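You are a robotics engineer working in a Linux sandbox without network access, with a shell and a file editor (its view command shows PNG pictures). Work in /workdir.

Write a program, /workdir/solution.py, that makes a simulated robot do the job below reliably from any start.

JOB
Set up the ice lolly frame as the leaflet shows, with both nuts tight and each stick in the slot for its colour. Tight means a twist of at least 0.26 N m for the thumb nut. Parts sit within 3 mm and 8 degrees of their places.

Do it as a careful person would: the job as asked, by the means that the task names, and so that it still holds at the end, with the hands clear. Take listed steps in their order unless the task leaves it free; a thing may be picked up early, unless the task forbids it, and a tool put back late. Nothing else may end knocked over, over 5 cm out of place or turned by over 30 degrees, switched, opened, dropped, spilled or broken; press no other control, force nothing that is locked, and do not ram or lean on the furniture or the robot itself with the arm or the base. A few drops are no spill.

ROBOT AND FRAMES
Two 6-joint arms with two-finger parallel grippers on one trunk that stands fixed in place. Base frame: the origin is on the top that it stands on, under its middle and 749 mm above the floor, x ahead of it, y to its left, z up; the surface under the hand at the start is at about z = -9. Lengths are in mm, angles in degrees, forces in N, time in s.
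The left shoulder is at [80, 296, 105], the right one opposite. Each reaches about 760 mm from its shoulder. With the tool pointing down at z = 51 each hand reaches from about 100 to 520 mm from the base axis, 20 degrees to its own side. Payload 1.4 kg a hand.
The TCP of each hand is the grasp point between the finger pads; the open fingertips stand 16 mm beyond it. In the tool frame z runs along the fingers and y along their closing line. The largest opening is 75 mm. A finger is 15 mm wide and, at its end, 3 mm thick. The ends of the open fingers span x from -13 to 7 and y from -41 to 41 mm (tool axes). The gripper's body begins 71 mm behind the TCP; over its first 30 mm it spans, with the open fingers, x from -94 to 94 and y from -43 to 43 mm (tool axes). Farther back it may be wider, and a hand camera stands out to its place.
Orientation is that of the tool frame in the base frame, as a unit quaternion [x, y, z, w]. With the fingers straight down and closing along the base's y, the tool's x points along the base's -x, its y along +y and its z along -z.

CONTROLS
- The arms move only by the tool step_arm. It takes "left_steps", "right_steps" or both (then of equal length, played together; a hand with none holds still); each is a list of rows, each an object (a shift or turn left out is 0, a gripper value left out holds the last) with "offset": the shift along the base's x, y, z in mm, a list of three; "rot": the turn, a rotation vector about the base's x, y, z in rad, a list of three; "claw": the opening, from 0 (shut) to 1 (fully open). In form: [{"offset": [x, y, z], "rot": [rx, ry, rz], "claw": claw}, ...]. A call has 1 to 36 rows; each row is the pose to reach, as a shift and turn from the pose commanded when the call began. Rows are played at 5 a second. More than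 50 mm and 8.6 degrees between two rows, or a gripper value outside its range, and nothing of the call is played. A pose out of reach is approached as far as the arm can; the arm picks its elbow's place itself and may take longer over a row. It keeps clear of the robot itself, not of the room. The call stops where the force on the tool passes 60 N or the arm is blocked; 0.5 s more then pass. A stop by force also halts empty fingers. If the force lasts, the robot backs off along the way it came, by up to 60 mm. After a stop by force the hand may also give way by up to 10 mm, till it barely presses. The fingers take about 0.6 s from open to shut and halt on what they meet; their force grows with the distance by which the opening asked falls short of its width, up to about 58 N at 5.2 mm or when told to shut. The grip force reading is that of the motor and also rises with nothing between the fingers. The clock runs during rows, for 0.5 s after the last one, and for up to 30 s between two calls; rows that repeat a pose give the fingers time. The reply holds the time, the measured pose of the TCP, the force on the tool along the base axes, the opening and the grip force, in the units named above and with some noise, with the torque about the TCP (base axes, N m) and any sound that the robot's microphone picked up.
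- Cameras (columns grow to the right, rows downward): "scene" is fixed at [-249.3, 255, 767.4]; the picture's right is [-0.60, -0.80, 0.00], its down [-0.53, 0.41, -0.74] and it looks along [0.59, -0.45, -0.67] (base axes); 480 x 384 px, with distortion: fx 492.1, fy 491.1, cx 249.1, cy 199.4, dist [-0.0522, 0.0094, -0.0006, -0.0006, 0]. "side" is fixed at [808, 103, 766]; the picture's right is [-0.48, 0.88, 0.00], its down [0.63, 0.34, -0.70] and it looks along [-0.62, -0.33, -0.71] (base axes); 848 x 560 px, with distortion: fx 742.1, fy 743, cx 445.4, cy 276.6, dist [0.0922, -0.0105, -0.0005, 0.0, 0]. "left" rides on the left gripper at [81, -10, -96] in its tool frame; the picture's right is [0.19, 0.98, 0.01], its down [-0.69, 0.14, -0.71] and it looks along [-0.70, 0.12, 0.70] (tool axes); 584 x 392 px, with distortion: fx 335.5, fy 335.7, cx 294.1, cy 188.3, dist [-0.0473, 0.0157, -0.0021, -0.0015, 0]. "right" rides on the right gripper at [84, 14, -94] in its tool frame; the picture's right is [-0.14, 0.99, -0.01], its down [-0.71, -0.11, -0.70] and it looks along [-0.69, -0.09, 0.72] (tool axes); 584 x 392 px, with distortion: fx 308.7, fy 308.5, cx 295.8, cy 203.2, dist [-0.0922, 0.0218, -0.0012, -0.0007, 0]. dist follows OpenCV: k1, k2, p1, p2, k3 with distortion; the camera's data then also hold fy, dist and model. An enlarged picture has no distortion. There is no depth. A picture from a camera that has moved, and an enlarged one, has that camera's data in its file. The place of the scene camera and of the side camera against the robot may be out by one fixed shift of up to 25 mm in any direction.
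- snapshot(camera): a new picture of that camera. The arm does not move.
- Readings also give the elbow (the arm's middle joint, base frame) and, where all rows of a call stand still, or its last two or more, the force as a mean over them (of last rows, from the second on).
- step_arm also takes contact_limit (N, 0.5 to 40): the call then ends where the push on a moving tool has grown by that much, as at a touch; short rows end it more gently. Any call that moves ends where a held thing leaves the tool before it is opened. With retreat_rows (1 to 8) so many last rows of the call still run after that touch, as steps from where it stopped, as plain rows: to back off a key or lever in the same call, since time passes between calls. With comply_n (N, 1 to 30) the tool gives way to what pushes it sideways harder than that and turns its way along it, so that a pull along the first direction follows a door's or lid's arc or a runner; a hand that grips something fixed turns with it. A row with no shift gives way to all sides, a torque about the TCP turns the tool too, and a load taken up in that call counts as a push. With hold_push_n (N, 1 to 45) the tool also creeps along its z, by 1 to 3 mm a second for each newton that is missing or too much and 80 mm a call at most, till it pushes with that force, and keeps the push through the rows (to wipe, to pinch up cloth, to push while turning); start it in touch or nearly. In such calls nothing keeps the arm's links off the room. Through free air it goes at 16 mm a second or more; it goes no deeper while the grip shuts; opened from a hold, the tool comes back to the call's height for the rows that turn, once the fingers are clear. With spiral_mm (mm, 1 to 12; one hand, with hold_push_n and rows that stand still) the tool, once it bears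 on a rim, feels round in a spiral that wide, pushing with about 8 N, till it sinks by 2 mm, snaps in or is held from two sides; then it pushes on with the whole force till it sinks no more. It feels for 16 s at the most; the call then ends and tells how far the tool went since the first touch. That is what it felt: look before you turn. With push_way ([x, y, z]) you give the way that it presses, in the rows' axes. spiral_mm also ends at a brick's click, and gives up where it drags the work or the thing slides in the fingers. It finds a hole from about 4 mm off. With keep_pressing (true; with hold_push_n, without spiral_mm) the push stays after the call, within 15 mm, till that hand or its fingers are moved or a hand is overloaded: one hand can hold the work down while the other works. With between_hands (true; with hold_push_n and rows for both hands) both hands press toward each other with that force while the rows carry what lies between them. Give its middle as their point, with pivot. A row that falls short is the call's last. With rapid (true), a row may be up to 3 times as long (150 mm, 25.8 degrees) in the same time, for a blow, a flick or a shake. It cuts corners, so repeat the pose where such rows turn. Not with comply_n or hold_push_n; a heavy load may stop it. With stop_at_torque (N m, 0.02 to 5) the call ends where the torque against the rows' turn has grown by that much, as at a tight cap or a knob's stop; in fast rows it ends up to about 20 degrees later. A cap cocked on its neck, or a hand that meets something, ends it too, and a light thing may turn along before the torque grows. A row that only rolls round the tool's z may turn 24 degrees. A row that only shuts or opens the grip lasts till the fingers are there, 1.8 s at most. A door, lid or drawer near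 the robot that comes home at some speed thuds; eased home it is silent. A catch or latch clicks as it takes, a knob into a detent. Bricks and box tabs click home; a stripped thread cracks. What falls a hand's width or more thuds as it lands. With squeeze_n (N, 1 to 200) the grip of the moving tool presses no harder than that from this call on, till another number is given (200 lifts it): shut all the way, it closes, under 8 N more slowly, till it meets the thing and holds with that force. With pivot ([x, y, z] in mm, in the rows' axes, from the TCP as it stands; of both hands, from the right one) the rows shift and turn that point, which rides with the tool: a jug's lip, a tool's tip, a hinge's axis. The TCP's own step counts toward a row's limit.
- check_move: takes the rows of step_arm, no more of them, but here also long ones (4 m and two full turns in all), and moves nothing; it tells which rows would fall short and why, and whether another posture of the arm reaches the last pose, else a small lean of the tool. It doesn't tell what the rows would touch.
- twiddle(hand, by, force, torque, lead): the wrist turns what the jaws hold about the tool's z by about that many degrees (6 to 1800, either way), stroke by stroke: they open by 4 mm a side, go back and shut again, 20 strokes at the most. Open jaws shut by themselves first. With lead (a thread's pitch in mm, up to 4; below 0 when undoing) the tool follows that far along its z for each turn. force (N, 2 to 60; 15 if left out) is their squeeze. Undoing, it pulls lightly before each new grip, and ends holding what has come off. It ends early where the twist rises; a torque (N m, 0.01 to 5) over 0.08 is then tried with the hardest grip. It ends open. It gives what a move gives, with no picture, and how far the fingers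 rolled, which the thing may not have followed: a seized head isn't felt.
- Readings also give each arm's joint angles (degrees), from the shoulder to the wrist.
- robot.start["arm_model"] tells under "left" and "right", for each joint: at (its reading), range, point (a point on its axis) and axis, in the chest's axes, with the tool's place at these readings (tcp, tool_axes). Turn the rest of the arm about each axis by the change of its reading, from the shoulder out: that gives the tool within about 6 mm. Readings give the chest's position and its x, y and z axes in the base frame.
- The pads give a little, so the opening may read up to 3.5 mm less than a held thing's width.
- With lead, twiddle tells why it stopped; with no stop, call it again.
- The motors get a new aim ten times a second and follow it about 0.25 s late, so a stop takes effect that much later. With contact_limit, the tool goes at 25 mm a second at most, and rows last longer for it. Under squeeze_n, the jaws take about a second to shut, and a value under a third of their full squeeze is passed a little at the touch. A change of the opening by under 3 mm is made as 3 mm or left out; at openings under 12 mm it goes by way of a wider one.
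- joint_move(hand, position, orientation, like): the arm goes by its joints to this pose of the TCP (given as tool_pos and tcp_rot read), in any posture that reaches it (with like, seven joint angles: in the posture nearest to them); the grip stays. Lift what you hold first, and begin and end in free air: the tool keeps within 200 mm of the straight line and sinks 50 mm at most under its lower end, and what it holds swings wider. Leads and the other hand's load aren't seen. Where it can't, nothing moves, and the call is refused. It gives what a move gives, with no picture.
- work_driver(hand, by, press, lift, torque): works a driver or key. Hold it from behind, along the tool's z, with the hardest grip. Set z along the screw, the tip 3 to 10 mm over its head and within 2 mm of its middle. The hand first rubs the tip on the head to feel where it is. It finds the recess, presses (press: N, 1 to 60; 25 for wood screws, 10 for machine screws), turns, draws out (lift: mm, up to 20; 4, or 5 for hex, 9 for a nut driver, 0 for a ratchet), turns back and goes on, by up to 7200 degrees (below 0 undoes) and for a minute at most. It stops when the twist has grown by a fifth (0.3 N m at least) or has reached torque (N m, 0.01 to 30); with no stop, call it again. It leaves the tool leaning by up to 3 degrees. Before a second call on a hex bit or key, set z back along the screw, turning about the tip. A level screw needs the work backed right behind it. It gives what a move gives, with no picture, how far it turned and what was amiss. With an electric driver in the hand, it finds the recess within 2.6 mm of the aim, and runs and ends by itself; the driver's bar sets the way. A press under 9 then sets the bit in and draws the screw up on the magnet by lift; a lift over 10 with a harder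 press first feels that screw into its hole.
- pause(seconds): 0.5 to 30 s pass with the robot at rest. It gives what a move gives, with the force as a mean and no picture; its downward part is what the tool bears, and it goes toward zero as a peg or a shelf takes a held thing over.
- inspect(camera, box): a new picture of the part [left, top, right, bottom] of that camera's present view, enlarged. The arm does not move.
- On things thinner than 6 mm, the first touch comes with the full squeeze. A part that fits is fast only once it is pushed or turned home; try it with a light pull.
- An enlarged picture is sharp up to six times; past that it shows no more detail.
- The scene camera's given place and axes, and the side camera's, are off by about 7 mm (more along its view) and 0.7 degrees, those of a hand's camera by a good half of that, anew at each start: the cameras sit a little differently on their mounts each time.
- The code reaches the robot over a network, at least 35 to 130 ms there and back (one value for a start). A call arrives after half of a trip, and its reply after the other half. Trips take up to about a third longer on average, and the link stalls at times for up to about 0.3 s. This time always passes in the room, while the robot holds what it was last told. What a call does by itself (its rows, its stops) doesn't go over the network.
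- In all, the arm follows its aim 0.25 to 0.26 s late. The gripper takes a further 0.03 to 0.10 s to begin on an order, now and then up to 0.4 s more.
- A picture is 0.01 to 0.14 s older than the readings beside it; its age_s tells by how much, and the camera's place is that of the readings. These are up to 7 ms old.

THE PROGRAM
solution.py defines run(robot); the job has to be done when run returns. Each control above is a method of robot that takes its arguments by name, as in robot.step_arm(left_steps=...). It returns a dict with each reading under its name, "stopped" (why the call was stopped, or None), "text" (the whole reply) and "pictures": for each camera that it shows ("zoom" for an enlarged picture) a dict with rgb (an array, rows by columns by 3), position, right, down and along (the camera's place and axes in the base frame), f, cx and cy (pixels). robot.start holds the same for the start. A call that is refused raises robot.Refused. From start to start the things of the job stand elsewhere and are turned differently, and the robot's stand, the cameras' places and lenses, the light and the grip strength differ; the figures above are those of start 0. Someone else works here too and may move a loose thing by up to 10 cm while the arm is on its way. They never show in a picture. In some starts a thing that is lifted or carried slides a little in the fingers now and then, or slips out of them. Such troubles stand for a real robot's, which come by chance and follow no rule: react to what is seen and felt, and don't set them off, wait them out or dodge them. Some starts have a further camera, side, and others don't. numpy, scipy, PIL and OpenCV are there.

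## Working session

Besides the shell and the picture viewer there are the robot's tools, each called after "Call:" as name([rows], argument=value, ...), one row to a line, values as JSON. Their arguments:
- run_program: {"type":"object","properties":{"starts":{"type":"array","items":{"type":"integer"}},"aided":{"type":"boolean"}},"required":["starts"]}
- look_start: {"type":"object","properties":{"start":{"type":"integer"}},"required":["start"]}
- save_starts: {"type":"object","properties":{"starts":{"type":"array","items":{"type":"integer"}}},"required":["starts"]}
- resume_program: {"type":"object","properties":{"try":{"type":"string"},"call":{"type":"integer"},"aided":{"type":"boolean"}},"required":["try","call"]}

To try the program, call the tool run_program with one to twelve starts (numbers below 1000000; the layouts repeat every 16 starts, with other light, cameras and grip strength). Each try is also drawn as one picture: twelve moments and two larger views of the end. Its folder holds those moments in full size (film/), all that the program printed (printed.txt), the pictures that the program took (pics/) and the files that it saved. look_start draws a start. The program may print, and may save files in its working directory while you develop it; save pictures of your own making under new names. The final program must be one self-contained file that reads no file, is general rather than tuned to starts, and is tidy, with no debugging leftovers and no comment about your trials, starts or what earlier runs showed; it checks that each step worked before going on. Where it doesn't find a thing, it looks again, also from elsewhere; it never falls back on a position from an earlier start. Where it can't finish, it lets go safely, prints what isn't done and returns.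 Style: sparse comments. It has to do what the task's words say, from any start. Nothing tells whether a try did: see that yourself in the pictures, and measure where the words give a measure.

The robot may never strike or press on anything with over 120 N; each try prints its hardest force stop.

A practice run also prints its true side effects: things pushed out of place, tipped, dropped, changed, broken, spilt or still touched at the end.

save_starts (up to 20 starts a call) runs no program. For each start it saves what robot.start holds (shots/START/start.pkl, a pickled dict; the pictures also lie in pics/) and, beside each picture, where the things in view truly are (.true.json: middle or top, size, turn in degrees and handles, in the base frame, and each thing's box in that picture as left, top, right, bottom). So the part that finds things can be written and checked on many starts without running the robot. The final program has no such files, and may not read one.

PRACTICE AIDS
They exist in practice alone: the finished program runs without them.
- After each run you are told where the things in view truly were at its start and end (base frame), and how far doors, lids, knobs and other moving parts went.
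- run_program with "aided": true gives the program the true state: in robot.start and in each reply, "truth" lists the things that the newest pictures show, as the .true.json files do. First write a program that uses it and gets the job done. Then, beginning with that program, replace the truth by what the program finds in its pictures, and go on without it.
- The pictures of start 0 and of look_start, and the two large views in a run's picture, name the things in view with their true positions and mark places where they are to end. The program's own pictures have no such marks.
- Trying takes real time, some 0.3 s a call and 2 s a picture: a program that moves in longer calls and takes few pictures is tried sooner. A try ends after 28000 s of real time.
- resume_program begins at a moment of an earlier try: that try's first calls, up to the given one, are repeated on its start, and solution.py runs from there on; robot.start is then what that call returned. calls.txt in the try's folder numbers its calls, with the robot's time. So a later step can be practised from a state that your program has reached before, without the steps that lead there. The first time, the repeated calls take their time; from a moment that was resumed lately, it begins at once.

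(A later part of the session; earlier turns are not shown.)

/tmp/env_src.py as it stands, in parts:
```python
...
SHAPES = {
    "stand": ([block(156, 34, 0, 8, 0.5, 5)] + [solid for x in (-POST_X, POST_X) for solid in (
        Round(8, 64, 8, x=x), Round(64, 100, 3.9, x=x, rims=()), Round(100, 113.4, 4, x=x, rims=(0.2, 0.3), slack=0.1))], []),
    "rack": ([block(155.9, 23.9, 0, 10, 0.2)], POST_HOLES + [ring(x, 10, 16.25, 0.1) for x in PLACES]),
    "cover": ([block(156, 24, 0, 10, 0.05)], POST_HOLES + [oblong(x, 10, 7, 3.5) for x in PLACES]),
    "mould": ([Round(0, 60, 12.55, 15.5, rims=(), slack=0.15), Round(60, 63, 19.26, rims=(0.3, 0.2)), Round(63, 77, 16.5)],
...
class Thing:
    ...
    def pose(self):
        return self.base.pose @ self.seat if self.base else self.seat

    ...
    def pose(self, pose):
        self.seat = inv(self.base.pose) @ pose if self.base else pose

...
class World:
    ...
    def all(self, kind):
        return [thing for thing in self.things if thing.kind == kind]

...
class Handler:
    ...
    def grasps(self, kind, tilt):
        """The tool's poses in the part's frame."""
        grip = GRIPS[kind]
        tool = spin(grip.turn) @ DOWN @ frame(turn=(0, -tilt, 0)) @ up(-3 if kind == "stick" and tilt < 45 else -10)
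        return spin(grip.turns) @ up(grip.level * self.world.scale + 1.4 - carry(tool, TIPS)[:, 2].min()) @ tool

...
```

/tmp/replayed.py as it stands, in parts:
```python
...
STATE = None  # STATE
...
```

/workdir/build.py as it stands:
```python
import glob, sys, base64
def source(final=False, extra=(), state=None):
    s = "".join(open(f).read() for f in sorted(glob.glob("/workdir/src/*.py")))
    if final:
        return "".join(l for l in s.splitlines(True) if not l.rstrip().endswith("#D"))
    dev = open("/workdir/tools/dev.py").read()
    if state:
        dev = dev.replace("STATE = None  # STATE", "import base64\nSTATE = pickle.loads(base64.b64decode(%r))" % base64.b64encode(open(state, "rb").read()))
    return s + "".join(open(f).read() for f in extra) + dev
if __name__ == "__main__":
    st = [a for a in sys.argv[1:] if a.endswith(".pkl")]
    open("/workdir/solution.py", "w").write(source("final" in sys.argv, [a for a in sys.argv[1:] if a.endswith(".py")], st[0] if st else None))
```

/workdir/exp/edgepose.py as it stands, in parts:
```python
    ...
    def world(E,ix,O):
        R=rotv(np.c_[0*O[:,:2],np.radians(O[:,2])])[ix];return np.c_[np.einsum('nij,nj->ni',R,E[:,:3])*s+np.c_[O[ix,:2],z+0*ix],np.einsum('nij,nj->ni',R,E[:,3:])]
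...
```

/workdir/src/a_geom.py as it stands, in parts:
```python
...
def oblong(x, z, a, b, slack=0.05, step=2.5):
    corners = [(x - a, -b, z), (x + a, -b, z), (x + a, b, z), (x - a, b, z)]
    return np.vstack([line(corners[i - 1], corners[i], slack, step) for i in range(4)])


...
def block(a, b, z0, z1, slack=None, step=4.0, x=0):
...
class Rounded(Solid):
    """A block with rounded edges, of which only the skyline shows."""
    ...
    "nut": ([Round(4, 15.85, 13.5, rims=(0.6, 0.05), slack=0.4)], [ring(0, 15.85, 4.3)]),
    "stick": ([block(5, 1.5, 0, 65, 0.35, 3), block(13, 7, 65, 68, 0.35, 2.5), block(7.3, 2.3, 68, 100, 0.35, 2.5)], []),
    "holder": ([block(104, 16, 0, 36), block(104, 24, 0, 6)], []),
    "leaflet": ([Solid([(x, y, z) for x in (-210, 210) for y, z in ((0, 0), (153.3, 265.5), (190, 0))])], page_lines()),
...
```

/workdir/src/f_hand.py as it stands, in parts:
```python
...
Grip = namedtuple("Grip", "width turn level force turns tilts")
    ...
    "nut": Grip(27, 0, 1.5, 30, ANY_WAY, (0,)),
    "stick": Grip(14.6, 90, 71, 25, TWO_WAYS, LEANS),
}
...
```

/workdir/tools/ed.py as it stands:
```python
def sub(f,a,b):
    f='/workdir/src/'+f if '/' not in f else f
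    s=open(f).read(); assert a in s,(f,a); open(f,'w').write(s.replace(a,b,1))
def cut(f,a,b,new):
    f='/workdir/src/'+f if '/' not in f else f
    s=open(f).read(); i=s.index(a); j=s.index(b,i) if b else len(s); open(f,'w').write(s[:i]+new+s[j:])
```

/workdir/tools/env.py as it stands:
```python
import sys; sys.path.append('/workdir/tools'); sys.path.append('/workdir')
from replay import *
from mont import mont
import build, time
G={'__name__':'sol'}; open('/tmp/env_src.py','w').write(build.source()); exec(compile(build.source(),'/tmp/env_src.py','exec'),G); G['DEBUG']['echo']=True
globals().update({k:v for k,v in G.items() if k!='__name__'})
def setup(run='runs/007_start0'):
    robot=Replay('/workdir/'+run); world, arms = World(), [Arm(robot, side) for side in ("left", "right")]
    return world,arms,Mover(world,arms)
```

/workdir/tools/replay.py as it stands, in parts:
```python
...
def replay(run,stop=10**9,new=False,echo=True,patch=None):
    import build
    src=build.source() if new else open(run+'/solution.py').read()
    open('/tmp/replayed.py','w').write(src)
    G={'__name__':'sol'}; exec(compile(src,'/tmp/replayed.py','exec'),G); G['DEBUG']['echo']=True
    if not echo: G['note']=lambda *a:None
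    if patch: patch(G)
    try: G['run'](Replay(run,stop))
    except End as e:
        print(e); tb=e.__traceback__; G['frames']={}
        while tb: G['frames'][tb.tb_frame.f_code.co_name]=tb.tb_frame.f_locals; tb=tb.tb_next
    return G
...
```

View /tmp/a.png

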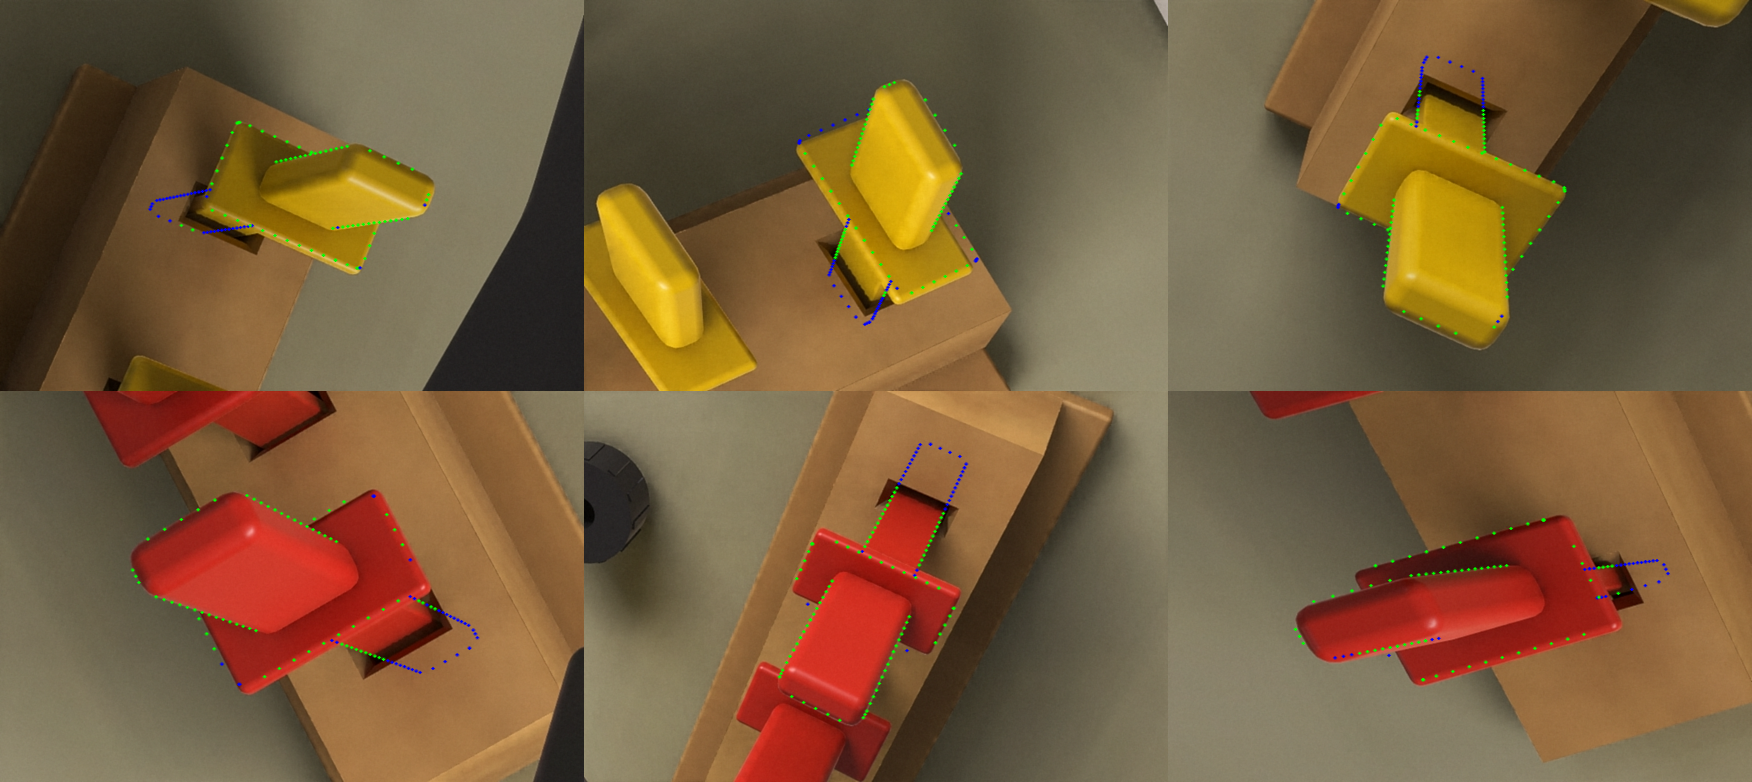

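```bash
cd /workdir && export OMP_NUM_THREADS=1 && python3 - <<'E'
import sys; sys.path.append('/workdir/tools')
from ed import *
cut('a_geom.py','    "stick": ([block(5','    "holder"','''    "stick": ([Rounded(5, 1.5, 4, 66, 0.2), Rounded(13, 7, 65, 68, 1), Rounded(7, 3, 66, 100, 1.9), block(2.7, 0.8, 0, 4)],
              [oblong(0, 0, 2.7, 0.8, 0.15, 1)]),
''')
sub('f_hand.py','Grip(14.6,','Grip(14,')
sub('tools/replay.py',"    open('/tmp/replayed.py'","""    st=[l for l in open(run+'/solution.py') if l.startswith('STATE = pickle')]
    if st: src=src.replace('STATE = None  # STATE','import base64\\n'+st[0])
    open('/tmp/replayed.py'""")
E
python3 tools/replay.py runs/011_start2 108 new | grep "stick\|entered\|seated\|diverg" | grep -v "TRUE\|STEP" | cut -c1-150 | sed -E 's/  +/ /g'
```

```text
39 entered 0 [-147.85 0.69 -7.57 149.14 -0.13 -7.06] [ 1.3 0.3 -1. 0.04 0.02 -0.07]
46 seated 0.87 [-0.78 -0.14 0.85 -0.45 0.01 0.08]
46 pick green stick right [ 315.36 -405.91 6.23 0.93 1.82 97.12] tilt 30.00
48 sight green stick 0.90 [ 0.29 3.53 -1.05 1.73 -0.32 -0.13]
50 sight green stick 0.83 [ 0.17 0.26 -0.44 0.7 -0.22 0.04]
52 sight green stick 0.88 [-0.22 0.89 -0.47 0.97 0.05 1.14]
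diverged at 56: step_arm vs inspect
```

```bash
cd /workdir && export OMP_NUM_THREADS=1 && cat > /tmp/t7.py <<'E'
import sys; sys.path.append('/workdir/tools')
import env
from replay import *
def patch(G):
    old=G['World'].fit; inv=np.linalg.inv
    def fit(self,views,thing,*a,**k):
        q=old(self,views,thing,*a,**k)
        if thing.kind=='stick' and isinstance(thing.base,G['Arm']):
            keep=thing.seat,thing.solids,thing.marks; st=self.random.bit_generator.state
            thing.solids,thing.marks=env.SHAPES['stick']; arm=thing.base
            q2=old(self,views,thing,(4,.6,4,.7,4,.7),arm.pose@G['up'](10)); q2=old(self,views,thing,(4,.6,4,.7,4,.7),arm.pose@G['up'](10))
            S=self.all('stand')[0].pose
            print(len(G['DEBUG']['log']),'%.2f'%q2,'handle in tool',G['carry'](thing.seat,[(0,0,88*self.scale)])[0],G['untwist'](thing.seat@inv(keep[0]))[3:],'tip on stand',(inv(S)@thing.pose)[:3,3]-(0,0,101*self.scale),thing.sd)
            thing.seat,thing.solids,thing.marks=keep; self.random.bit_generator.state=st
        return q
    G['World'].fit=fit
G=replay('runs/011_start2',106,echo=False,patch=patch)
h=G['DEBUG']['job'].handler
for t in (30,20): print(G['carry'](np.linalg.inv(h.grasps('stick',t)[0]),[(0,0,88*h.world.scale)]))
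E
python3 /tmp/t7.py
```

```text
56 0.80 handle in tool [-3.55 -0.14  3.78] [0.04 1.46 0.62] tip on stand [219.75 -55.02 -56.38] [0.26 0.1  0.34 0.31 0.3  0.45]
58 0.84 handle in tool [-1.7   0.73  2.8 ] [ 0.94 -3.79 -0.09] tip on stand [-106.13    6.97    9.28] [0.3  0.1  0.44 0.24 0.24 0.45]
61 0.85 handle in tool [-2.1   0.48  3.01] [ 0.63 -3.4  -0.02] tip on stand [-106.49    5.27    5.95] [0.31 0.1  0.44 0.25 0.25 0.47]
69 0.92 handle in tool [-1.7   0.56  2.84] [ 0.75 -4.22 -0.18] tip on stand [-106.79    5.28   -6.65] [0.36 0.12 0.51 0.28 0.94 0.47]
83 0.92 handle in tool [0.15 0.16 2.57] [ 0.54 -3.93 -0.18] tip on stand [221.3   59.15 -56.77] [0.39 0.11 0.5  0.18 0.59 0.44]
85 0.81 handle in tool [0.02 0.19 2.44] [ 0.24 -1.84 -0.1 ] tip on stand [-64.23   3.6   10.18] [0.29 0.11 0.4  0.16 0.21 0.44]
88 0.83 handle in tool [0.04 0.61 3.04] [ 0.15 -0.36 -0.23] tip on stand [-65.26   1.44   5.42] [0.28 0.09 0.38 0.16 0.23 0.45]
92 0.89 handle in tool [0.51 0.63 2.47] [ 0.28 -2.26 -0.07] tip on stand [-64.    -0.79  -4.43] [0.37 0.11 0.48 0.2  0.63 0.42]
95 0.85 handle in tool [0.55 0.79 2.25] [ 0.41 -1.98  0.19] tip on stand [-64.63   0.49  -2.  ] [0.28 0.09 0.37 0.14 0.26 0.42]
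98 0.84 handle in tool [0.19 0.7  2.58] [ 0.12 -1.06  0.3 ] tip on stand [-64.7    0.82  -2.87] [0.35 0.1  0.45 0.17 0.54 0.41]
101 0.87 handle in tool [-0.41  0.22  1.89] [-0.72  1.97  0.35] tip on stand [-66.15  -3.6   -2.18] [0.25 0.08 0.33 0.17 0.18 0.42]
104 0.88 handle in tool [-2.58 -0.42  5.42] [ 0.62 -2.26  0.77] tip on stand [-63.48   5.51  -4.87] [0.61 0.18 0.71 0.24 0.95 0.44]
end
[[-0.75  0.    1.71]]
[[-0.56  0.    1.46]]
```

```bash
cd /workdir && ls && ls src 2>/dev/null; cat build.py
```

```text
build.py
exp
pics
runs
shots
solution.py
src
start0
tools
a_geom.py
b_arm.py
c_vision.py
d_motion.py
e_survey.py
f_hand.py
g_job.py
import glob, sys, base64
def source(final=False, extra=(), state=None):
    s = "".join(open(f).read() for f in sorted(glob.glob("/workdir/src/*.py")))
    if final:
        return "".join(l for l in s.splitlines(True) if not l.rstrip().endswith("#D"))
    dev = open("/workdir/tools/dev.py").read()
    if state:
        dev = dev.replace("STATE = None  # STATE", "import base64\nSTATE = pickle.loads(base64.b64decode(%r))" % base64.b64encode(open(state, "rb").read()))
    return s + "".join(open(f).read() for f in extra) + dev
if __name__ == "__main__":
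    st = [a for a in sys.argv[1:] if a.endswith(".pkl")]
    open("/workdir/solution.py", "w").write(source("final" in sys.argv, [a for a in sys.argv[1:] if a.endswith(".py")], st[0] if st else None))
```

```bash
cd /workdir && cat src/a_geom.py src/b_arm.py
```

```text
"""Sets up the ice lolly frame: rack, moulds, cover, thumb nuts, then the sticks as the leaflet shows.

Lengths are in mm and angles in degrees. Poses are 4 x 4 matrices in a frame that has the base's x and y
and the table top at z = 0. Each arm is calibrated against the parts with its own hand camera.
"""
from collections import namedtuple
from functools import cached_property
from itertools import product
from operator import itemgetter

import cv2
import numpy as np
from numpy.linalg import inv, norm
from scipy.ndimage import gaussian_filter1d, maximum_filter
from scipy.spatial import ConvexHull
from scipy.spatial.transform import Rotation

# Nominal sizes of the kit; its common scale is measured.
POST_X, POST_TOP, RACK_Z, MOULD_Z, COVER_Z, COVER_TOP, STICK_Z = 143, 114.4, 64, 14, 91, 101, 36
PLACES = 42 * (np.arange(6) - 2.5)
HUES = {"red": 2, "yellow": 46, "green": 138, "blue": 222}
COLOURS = ("red", "yellow", "green")
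PLATES = ("rack", "cover")
SEEN = 0.62
first = itemgetter(0)


class Trouble(Exception):
    """A step did not work."""


# ---------------------------------------------------------------- geometry

def frame(shift=(0, 0, 0), turn=(0, 0, 0)):
    shift, turn = np.broadcast_arrays(np.array(shift, float), np.radians(turn))
    pose = np.tile(np.eye(4), shift.shape[:-1] + (1, 1))
    pose[..., :3, :3] = Rotation.from_rotvec(turn.reshape(-1, 3).copy()).as_matrix().reshape(shift.shape + (3,))
    pose[..., :3, 3] = shift
    return pose


def twist(x):
    return frame(x[..., :3], x[..., 3:])


def untwist(pose):
    turn = Rotation.from_matrix(pose[..., :3, :3].reshape(-1, 3, 3)).as_rotvec(degrees=True)
    return np.concatenate([pose[..., :3, 3], turn.reshape(pose.shape[:-2] + (3,))], -1)


def spin(angle):
    return frame(turn=np.multiply.outer(angle, (0, 0, 1)))


def up(height):
    return frame(np.multiply.outer(height, (0, 0, 1)))


def carry(pose, points):
    return np.asarray(points) @ pose[..., :3, :3].swapaxes(-1, -2) + pose[..., None, :3, 3]


def heading(vector):
    return np.degrees(np.arctan2(vector[..., 1], vector[..., 0]))


def lean(pose):
    return np.degrees(np.arccos(np.clip(pose[2, 2], -1, 1)))


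def between(a, b, step, turn=6):
    """Poses along the straight way from a to b, without a."""
    shift, rot = b[:3, 3] - a[:3, 3], untwist(inv(a) @ b)[3:]
    n = int(max(norm(shift) / step, norm(rot) / turn)) + 1
    part = np.arange(1, n + 1)[:, None] / n
    return frame(part * shift) @ a @ frame(turn=part * rot)


# Edge samples are rows of: point, tangent, how far the visible edge may lie from it.

def line(a, b, slack, step=4.0):
    a, b = np.array(a, float), np.array(b, float)
    n = max(3, int(norm(b - a) / step))
    part = (np.arange(n)[:, None] + 0.7) / (n + 0.4)
    return np.c_[a + part * (b - a), np.tile([*(b - a) / norm(b - a), slack], (n, 1))]


def ring(x, z, radius, slack=0.05):
    a = np.linspace(0, 2 * np.pi, int(16 + radius), endpoint=False)
    return np.c_[x + radius * np.cos(a), radius * np.sin(a), z + 0 * a, -np.sin(a), np.cos(a), 0 * a, slack + 0 * a]


def oblong(x, z, a, b, slack=0.05, step=2.5):
    corners = [(x - a, -b, z), (x + a, -b, z), (x + a, b, z), (x - a, b, z)]
    return np.vstack([line(corners[i - 1], corners[i], slack, step) for i in range(4)])


class Solid:
    """A convex body."""

    def __init__(self, corners, edges=()):
        self.corners = np.array(corners, float)
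        self.planes = np.unique(ConvexHull(self.corners).equations.round(5), axis=0)
        self.fixed = np.vstack([np.zeros((0, 7)), *edges])

    def edges(self, eye):
        return self.fixed

    def distance(self, points):
        return (points @ self.planes[:, :3].T + self.planes[:, 3]).max(-1)

    def hides(self, eye, points, grow):
        outside = self.planes[:, :3] @ eye + self.planes[:, 3] - grow
        rate = (points - eye) @ self.planes[:, :3].T + 1e-9
        cross = -outside / rate
        return np.where(rate < 0, cross, 0).max(-1) < np.where(rate > 0, cross, 1).min(-1)


def block(a, b, z0, z1, slack=None, step=4.0, x=0):
    corners = list(product((x - a, x + a), (-b, b), (z0, z1)))
    if slack is None:
        return Solid(corners)
    edges = [oblong(x, z1, a, b, slack, step), oblong(x, z0, a, b, slack + 0.5, 2.5 * step)]
    if z1 - z0 > 15:
        edges += [line(low, high, slack, step) for low, high in zip(corners[::2], corners[1::2])]
    return Solid(corners, edges)


class Round(Solid):
    def __init__(self, z0, z1, r0, r1=None, x=0, rims=(0.3, 0.05), slack=0.05):
        self.x, self.slack, self.ends = x, slack, ((z0, r0), (z1, r1 or r0))
        angles = np.linspace(0, 2 * np.pi, 16, endpoint=False)
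        super().__init__([(x + r * np.cos(a), r * np.sin(a), z) for z, r in self.ends for a in angles],
                         [ring(x, z, r, rim) for (z, r), rim in zip(self.ends, rims) if rim])

    def edges(self, eye):
        (z0, r0), (z1, r1) = self.ends
        away = eye[:2] - (self.x, 0)
        cosine = (r0 + (r1 - r0) * (eye[2] - z0) / (z1 - z0)) / norm(away)
        if z1 - z0 < 6 or abs(cosine) > 0.95:
            return self.fixed
        sides = np.arctan2(away[1], away[0]) + np.arccos(cosine) * np.array([-1, 1])
        return np.vstack([self.fixed] + [line(*[(self.x + r * np.cos(a), r * np.sin(a), z) for z, r in self.ends],
                                              self.slack, 2.5) for a in sides])


class Rounded(Solid):
    """A block with rounded edges, of which only the skyline shows."""

    def __init__(self, a, b, z0, z1, radius):
        core = np.array(list(product((radius - a, a - radius), (radius - b, b - radius), (z0 + radius, z1 - radius))))
        ways = np.array([way for way in product((-1, 0, 1), repeat=3) if any(way)])
        bulges = radius * ways / norm(ways, axis=1, keepdims=True)
        outward = np.sign(core - core.mean(0))
        super().__init__([c + bulge for c, out in zip(core, outward) for bulge in bulges if (bulge * out >= 0).all()])
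        lines = [(line(core[i], core[i | bit], 0.05, 2), outward[i] + outward[i | bit])
                 for i in range(8) for bit in (1, 2, 4) if not i & bit]
        self.radius, self.spines = radius, np.vstack([samples for samples, _ in lines])
        self.outward = np.vstack([np.tile(out, (len(samples), 1)) for samples, out in lines])

    def edges(self, eye):
        normals = np.cross(self.spines[:, 3:6], self.spines[:, :3] - eye)
        normals *= np.sign((normals * self.outward).sum(1, keepdims=True)) / norm(normals, axis=1, keepdims=True)
        edges = np.c_[self.spines[:, :3] + self.radius * normals, self.spines[:, 3:]]
        return edges[(normals * self.outward >= 0).all(1)]


PAGE = frame(turn=(60, 0, 0))
PLAN_VIEW = PAGE @ frame((151.2, 69.2, 0))
PLAN_SCALE = 0.289


def page_lines():
    ends = [((u, 12.5, 0), (u, 275, 0)) for u in (-201, -100.6, 0, 100.6, 201)]
    ends += [((-201, w, 0), (201, w, 0)) for w in (12.5, 143.7, 275, 306.5)]
    ends += [((u, 5, 0), (u, 306, 0)) for u in (-210, 210)]
    plan = [line(*carry(PLAN_VIEW, [(-45, w, 0), (45, w, 0)]), 0.8) for w in (-10, 10)]
    return plan + [line(*carry(PAGE, pair), 0.8, 8) for pair in ends]


POST_HOLES = [ring(x, 10, 4.65) for x in (-POST_X, POST_X)]
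SHAPES = {
    "stand": ([block(156, 34, 0, 8, 0.5, 5)] + [solid for x in (-POST_X, POST_X) for solid in (
        Round(8, 64, 8, x=x), Round(64, 100, 3.9, x=x, rims=()), Round(100, 113.4, 4, x=x, rims=(0.2, 0.3), slack=0.1))], []),
    "rack": ([block(155.9, 23.9, 0, 10, 0.2)], POST_HOLES + [ring(x, 10, 16.25, 0.1) for x in PLACES]),
    "cover": ([block(156, 24, 0, 10, 0.05)], POST_HOLES + [oblong(x, 10, 7, 3.5) for x in PLACES]),
    "mould": ([Round(0, 60, 12.55, 15.5, rims=(), slack=0.15), Round(60, 63, 19.26, rims=(0.3, 0.2)), Round(63, 77, 16.5)],
              [ring(0, 77, 13.3)]),
    "nut": ([Round(4, 15.85, 13.5, rims=(0.6, 0.05), slack=0.4)], [ring(0, 15.85, 4.3)]),
    "stick": ([Rounded(5, 1.5, 4, 66, 0.2), Rounded(13, 7, 65, 68, 1), Rounded(7, 3, 66, 100, 1.9), block(2.7, 0.8, 0, 4)],
              [oblong(0, 0, 2.7, 0.8, 0.15, 1)]),
    "holder": ([block(104, 16, 0, 36), block(104, 24, 0, 6)], []),
    "leaflet": ([Solid([(x, y, z) for x in (-210, 210) for y, z in ((0, 0), (153.3, 265.5), (190, 0))])], page_lines()),
}

ANY_WAY, TWO_WAYS = np.arange(0, 360, 10), np.array([0, 180])
# The ways a part can lie on a level surface, each with the turns in which it looks different.
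RESTS = {
    "stand": [(frame(), np.arange(0, 180, 4))],
    "rack": [(frame(), np.arange(0, 180, 4))],
    "cover": [(frame(), np.arange(0, 180, 4))],
    "mould": [(frame(), [0]), (frame((-42, 0, 12.5), (0, 83.6, 0)), ANY_WAY)],
    "nut": [(frame(), [0]), (frame((-10, 0, 13.5), (0, 90, 0)), ANY_WAY[::2])],
    "stick": [(frame((-60, 0, 1.5), (0, 85.2, 0)) @ spin(90), ANY_WAY), (frame((-60, 0, 5), (0, 83, 0)), ANY_WAY)],
}


class Thing:
    """A part; its seat is its pose on its base, which is a hand, the stand, or None for the table."""

    def __init__(self, kind, pose, colour=None):
        self.kind, self.colour, self.base, self.seat = kind, colour, None, pose
        self.solids, self.marks = SHAPES[kind]

    @property
    def pose(self):
        return self.base.pose @ self.seat if self.base else self.seat

    @pose.setter
    def pose(self, pose):
        self.seat = inv(self.base.pose) @ pose if self.base else pose

    def rest_on(self, base):
        self.base, self.pose = base, self.pose

    def __str__(self):
        return f"{self.colour} {self.kind}" if self.colour else self.kind


# Cross-sections of a finger: tool z, its far edge in tool x, its thickness.
FINGER = ((16, -6, 3), (-5, -24, 7), (-25, -41, 12), (-40, -54, 18), (-56, -97, 26), (-65, -97, 26))


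def finger_corners(width, side, sections):
    return [(x, side * (width / 2 + y), z) for z, far, thick in sections for x in (far, 7) for y in (0, thick)]


def hand_solids(width):
    fingers = [Solid(finger_corners(width, side, part)) for side in (-1, 1) for part in (FINGER[:4], FINGER[3:])]
    return fingers + [block(53, max(45, width / 2 + 28), -95, -62, x=-45)]


def hand_balls(width, camera):
    """The hand's surface as rows of centre and radius, in the tool frame."""
    heights, fars, thicks = np.array(FINGER[::-1]).T
    balls = []
    for z in (16, 12, 8, 3, -3, -10, -18, -27, -36, -46, -56):
        far, thick = np.interp(z, heights, fars), np.interp(z, heights, thicks)
        xs = np.linspace(far, 7, int((7 - far) / (6 if z > 0 else 11)) + 1)
        for side in (-1, 1):
            balls += [(x, side * (width / 2 + thick), z, 0) for x in xs] + [(x, side * width / 2, z, 0) for x in (far, 7)]
    balls += [(x, y, -77, 15) for x in np.linspace(-85, -5, 5) for y in (-34, -11, 11, 34)]
    balls += [(-44, 0, z, 42) for z in (-120, -170)]
    balls += [(*camera + (9, 0, -9), 21), (camera[0] / 2, camera[1] / 2, camera[2] - 14, 14)]
    return np.array(balls)


# ---------------------------------------------------------------- arms

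JOINTS = [0, 1, 3, 4, 5, 6]
# Spread of the arm's errors: joint zeros, sag, play by direction, play by load, camera, base, five links.
SPREAD = np.array([[1, 1, 1, 3, 3, 3], [0.01, 0.15, 0.15, 0.7, 0.7, 0.7], [0.04] * 6, [0.001, 0.03, 0.001, 0.1, 0.1, 0.1],
                   [3, 3, 3, 0.3, 0.3, 0.3], [7, 4, 9, 0.5, 1, 0.3]] + [[0.4, 0.4, 0.4, 0.08, 0.08, 0.08]] * 5).ravel()


class Arm:
    def __init__(self, robot, side):
        self.robot, self.side = robot, side
        start = robot.start
        model, chest = start["arm_model"][side], np.array(start["chest position"])
        self.zero, self.limits = np.array(model["at"])[JOINTS], np.array(model["range"])[JOINTS].T
        self.points = np.array(model["point"])[JOINTS] + chest
        axes = np.array(model["axis"])[JOINTS]
        self.axes = axes / norm(axes, axis=1, keepdims=True)
        self.tool_zero = axes_frame(model["tcp"] + chest, model["tool_axes"])
        self.errors = np.zeros(SPREAD.size)
        self.calibrated = False
        self.q, self.play = self.zero.copy(), np.zeros(6)
        self.held = None
        self.read(start)
        self.aim = self.q.copy()
        self.lens = robot.snapshot(camera=side)["pictures"][side]
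        self.mount = inv(self.chain(self.q)[0]) @ picture_pose(self.lens)

    def chain(self, q, links=None):
        """Tool pose, joint axes and joint points for one posture or many."""
        turns = frame(turn=(q - self.zero)[..., None] * self.axes)
        if links is not None:
            turns = twist(links) @ turns
        turns[..., :3, 3] += self.points - (turns[..., :3, :3] @ self.points[..., None])[..., 0]
        for i in range(1, 6):
            turns[..., i, :, :] = turns[..., i - 1, :, :] @ turns[..., i, :, :]
        axes, points = ((turns[..., :3, :3] @ v[..., None])[..., 0] for v in (self.axes, self.points))
        return turns[..., 5, :, :] @ self.tool_zero, axes, points + turns[..., :3, 3]

    def loads(self, q):
        """Rough gravity torque at each joint, in N m."""
        tool, axes, points = self.chain(q)
        centres = (points + np.roll(points, -1, -2)) / 2
        centres[..., 5, :] = carry(tool, [(-30, 0, -95)])[..., 0, :]
        weights = np.triu(np.tile([0, 15, 10, 4.5, 4, 8], (6, 1))) / 1000
        moments = weights @ centres - weights.sum(1)[:, None] * points
        return (np.cross(moments, (0, 0, -1)) * axes).sum(-1)

    def true_chain(self, q, play=0, errors=None):
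        e = (self.errors if errors is None else errors).reshape(-1, 6)
        load = self.loads(q)
        return self.chain(q + e[0] + e[1] * load + e[2] * play + e[3] * np.tanh(load / 0.05), e[5:])

    def eye(self, errors=None):
        return self.mount @ twist((self.errors if errors is None else errors)[24:30])

    @property
    def pose(self):
        return self.true_chain(self.q, self.play)[0]

    def solve(self, poses, q=None, chain=None, rounds=14):
        """Joint angles for tool poses, and how far they stay within their limits."""
        chain = chain or self.true_chain
        if q is None:
            q = np.zeros(poses.shape[:-2] + (6,)) + (0, 15, 70, 65, 90, 0)
            q[..., 0] = heading(carry(poses, [(-44, 0, -165)])[..., 0, :] - self.points[0]) * np.sign(self.axes[0, 2])
            tool, axes, _ = chain(q)
            sense = np.sign((axes[..., 5, :] * tool[..., :3, 2]).sum(-1))
            q[..., 5] = sense * heading((inv(tool) @ poses)[..., :3, 0])
        for _ in range(rounds):
            tool, axes, points = chain(q)
            miss = np.concatenate([(poses - tool)[..., :3, 3] / 5, untwist(poses @ inv(tool))[..., 3:]], -1)
            slope = np.concatenate([np.radians(np.cross(axes, tool[..., None, :3, 3] - points)) / 5, axes], -1)
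            step = np.linalg.solve(slope @ slope.swapaxes(-1, -2) + 1e-4 * np.eye(6), slope @ miss[..., None])[..., 0]
            q = q + step / np.maximum(1, abs(step).max(-1, keepdims=True) / 25)
            if abs(miss).max() < 0.01:
                break
        q[..., 5] = (q[..., 5] + 180) % 360 - 180
        room = np.minimum(q - self.limits[0], self.limits[1] - q).min(-1)
        return q, np.where(norm(miss, axis=-1) < 0.1, room, -99)

    def read(self, reply):
        self.reply = reply
        angles = np.array(reply[f"{self.side}_joint angles"])[JOINTS]
        turn = Rotation.from_quat(reply[f"{self.side}_tcp_rot"]).as_rotvec(degrees=True)
        pose = frame(reply[f"{self.side}_tool_pos"], turn)
        pose = pose @ frame(turn=untwist(inv(pose) @ self.chain(angles)[0])[3:] / 2)
        self.reach(self.solve(pose, angles, self.chain)[0])
        self.width = reply[f"{self.side}_gripper_width"]

    def reach(self, q):
        self.play = np.clip(self.play + (q - self.q) / 0.15, -1, 1)
        self.q = q

    def run(self, path, width=None, **options):
        """Plays joint postures as rows; tells whether a limit on force or torque ended them early."""
        path = np.atleast_2d(path)
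        widths = np.broadcast_to(width, len(path))
        for done in range(0, len(path), 36):
            part, origin = path[done:done + 36], self.chain(self.aim)[0]
            rows = []
            for pose, opening in zip(self.chain(part)[0], widths[done:]):
                row = {"offset": (pose - origin)[:3, 3].tolist(), "rot": np.radians(untwist(pose @ inv(origin))[3:]).tolist()}
                rows.append(row if opening is None else dict(row, claw=float(np.clip(opening / 75, 0, 1))))
            reply = self.robot.step_arm(**{f"{self.side}_steps": rows}, **options)
            if not reply["stopped"]:
                for q in part[:-1]:
                    self.reach(np.where(abs(q - part[-1]) > 0.5, q, self.q))
            self.read(reply)
            if reply["stopped"]:
                note("stopped", self.side, reply["stopped"])  #D
                self.aim = self.q.copy()
                if options.keys() & {"contact_limit", "stop_at_torque"}:
                    return True
                raise Trouble(f"the {self.side} arm was {reply['stopped']}")
            self.aim = part[-1]
        return False

    def sweep(self, a, b, step=32, turn=7.5):
        """Postures from a to b, without a, close enough to be rows."""
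        tools = self.chain(np.linspace(a, b, 9))[0]
        moves = untwist(inv(tools[:-1]) @ tools[1:])
        n = int(8 * max(norm(moves[:, :3], axis=1).max() / step, norm(moves[:, 3:], axis=1).max() / turn)) + 1
        return np.linspace(a, b, n + 1)[1:]

    def follow(self, poses, width=None, **options):
        path, room = self.solve(poses, np.tile(self.aim, (len(poses), 1)))
        if room.min() < -2:
            raise Trouble(f"the {self.side} arm does not reach")
        return self.run(np.clip(path, *self.limits), width, **options)

    def glide(self, pose, step=8, width=None, **options):
        return self.follow(between(self.true_chain(self.aim)[0], pose, step), width, **options)

    def settle(self, pose, points, within, tries=8):
        """Comes down to a pose afresh until the given points of the tool lie, in plan, where it puts them."""
        lag = np.zeros(6)
        for attempt in range(tries):
            miss = (carry(pose, points) - carry(self.pose, points)) * (1, 1, 0.4)
            if norm(miss, axis=1).max() < within * (1 + attempt / tries):
                break
            lag += np.clip(untwist(inv(self.pose) @ self.true_chain(self.aim)[0]), -3, 3)
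            self.follow(up(np.array([1.5, 0])) @ pose @ twist(lag / (attempt + 3)))
        note("   settle", attempt, (carry(pose, points) - carry(self.pose, points)).ravel())  #D

    def jaws(self, width, force=200):
        self.run([self.aim] * 3, width, squeeze_n=force)

    def look(self, points=None, zoom=5.5):
        """An undistorted picture of the whole view, or one enlarged around the points."""
        size = np.array(self.lens["rgb"].shape[1::-1])
        middle, half = size / 2, size / 2
        if points is not None:
            local = carry(inv(self.pose @ self.eye()), points)
            flat = np.clip(local[:, :2] / np.maximum(local[:, 2:], 10), -1.2, 1.2)
            flat *= 1 + self.lens.get("dist", [0])[0] * (flat ** 2).sum(1, keepdims=True)
            pixels = np.clip(flat * self.lens["f"] + (self.lens["cx"], self.lens["cy"]), 0, size)
            half = half * np.clip(((np.ptp(pixels, axis=0) + 24) / size).max(), 1 / zoom, 1)
            middle = np.clip((pixels.min(0) + pixels.max(0)) / 2, half, size - half)
        box = np.round([*middle - half, *middle + half]).astype(int).tolist()
        return View(self.robot.inspect(camera=self.side, box=box)["pictures"]["zoom"], self)


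def axes_frame(position, axes):
    return frame(position, Rotation.from_matrix(np.array(axes).T).as_rotvec(degrees=True))


def picture_pose(picture):
    return axes_frame(picture["position"], [picture[axis] for axis in ("right", "down", "along")])
```

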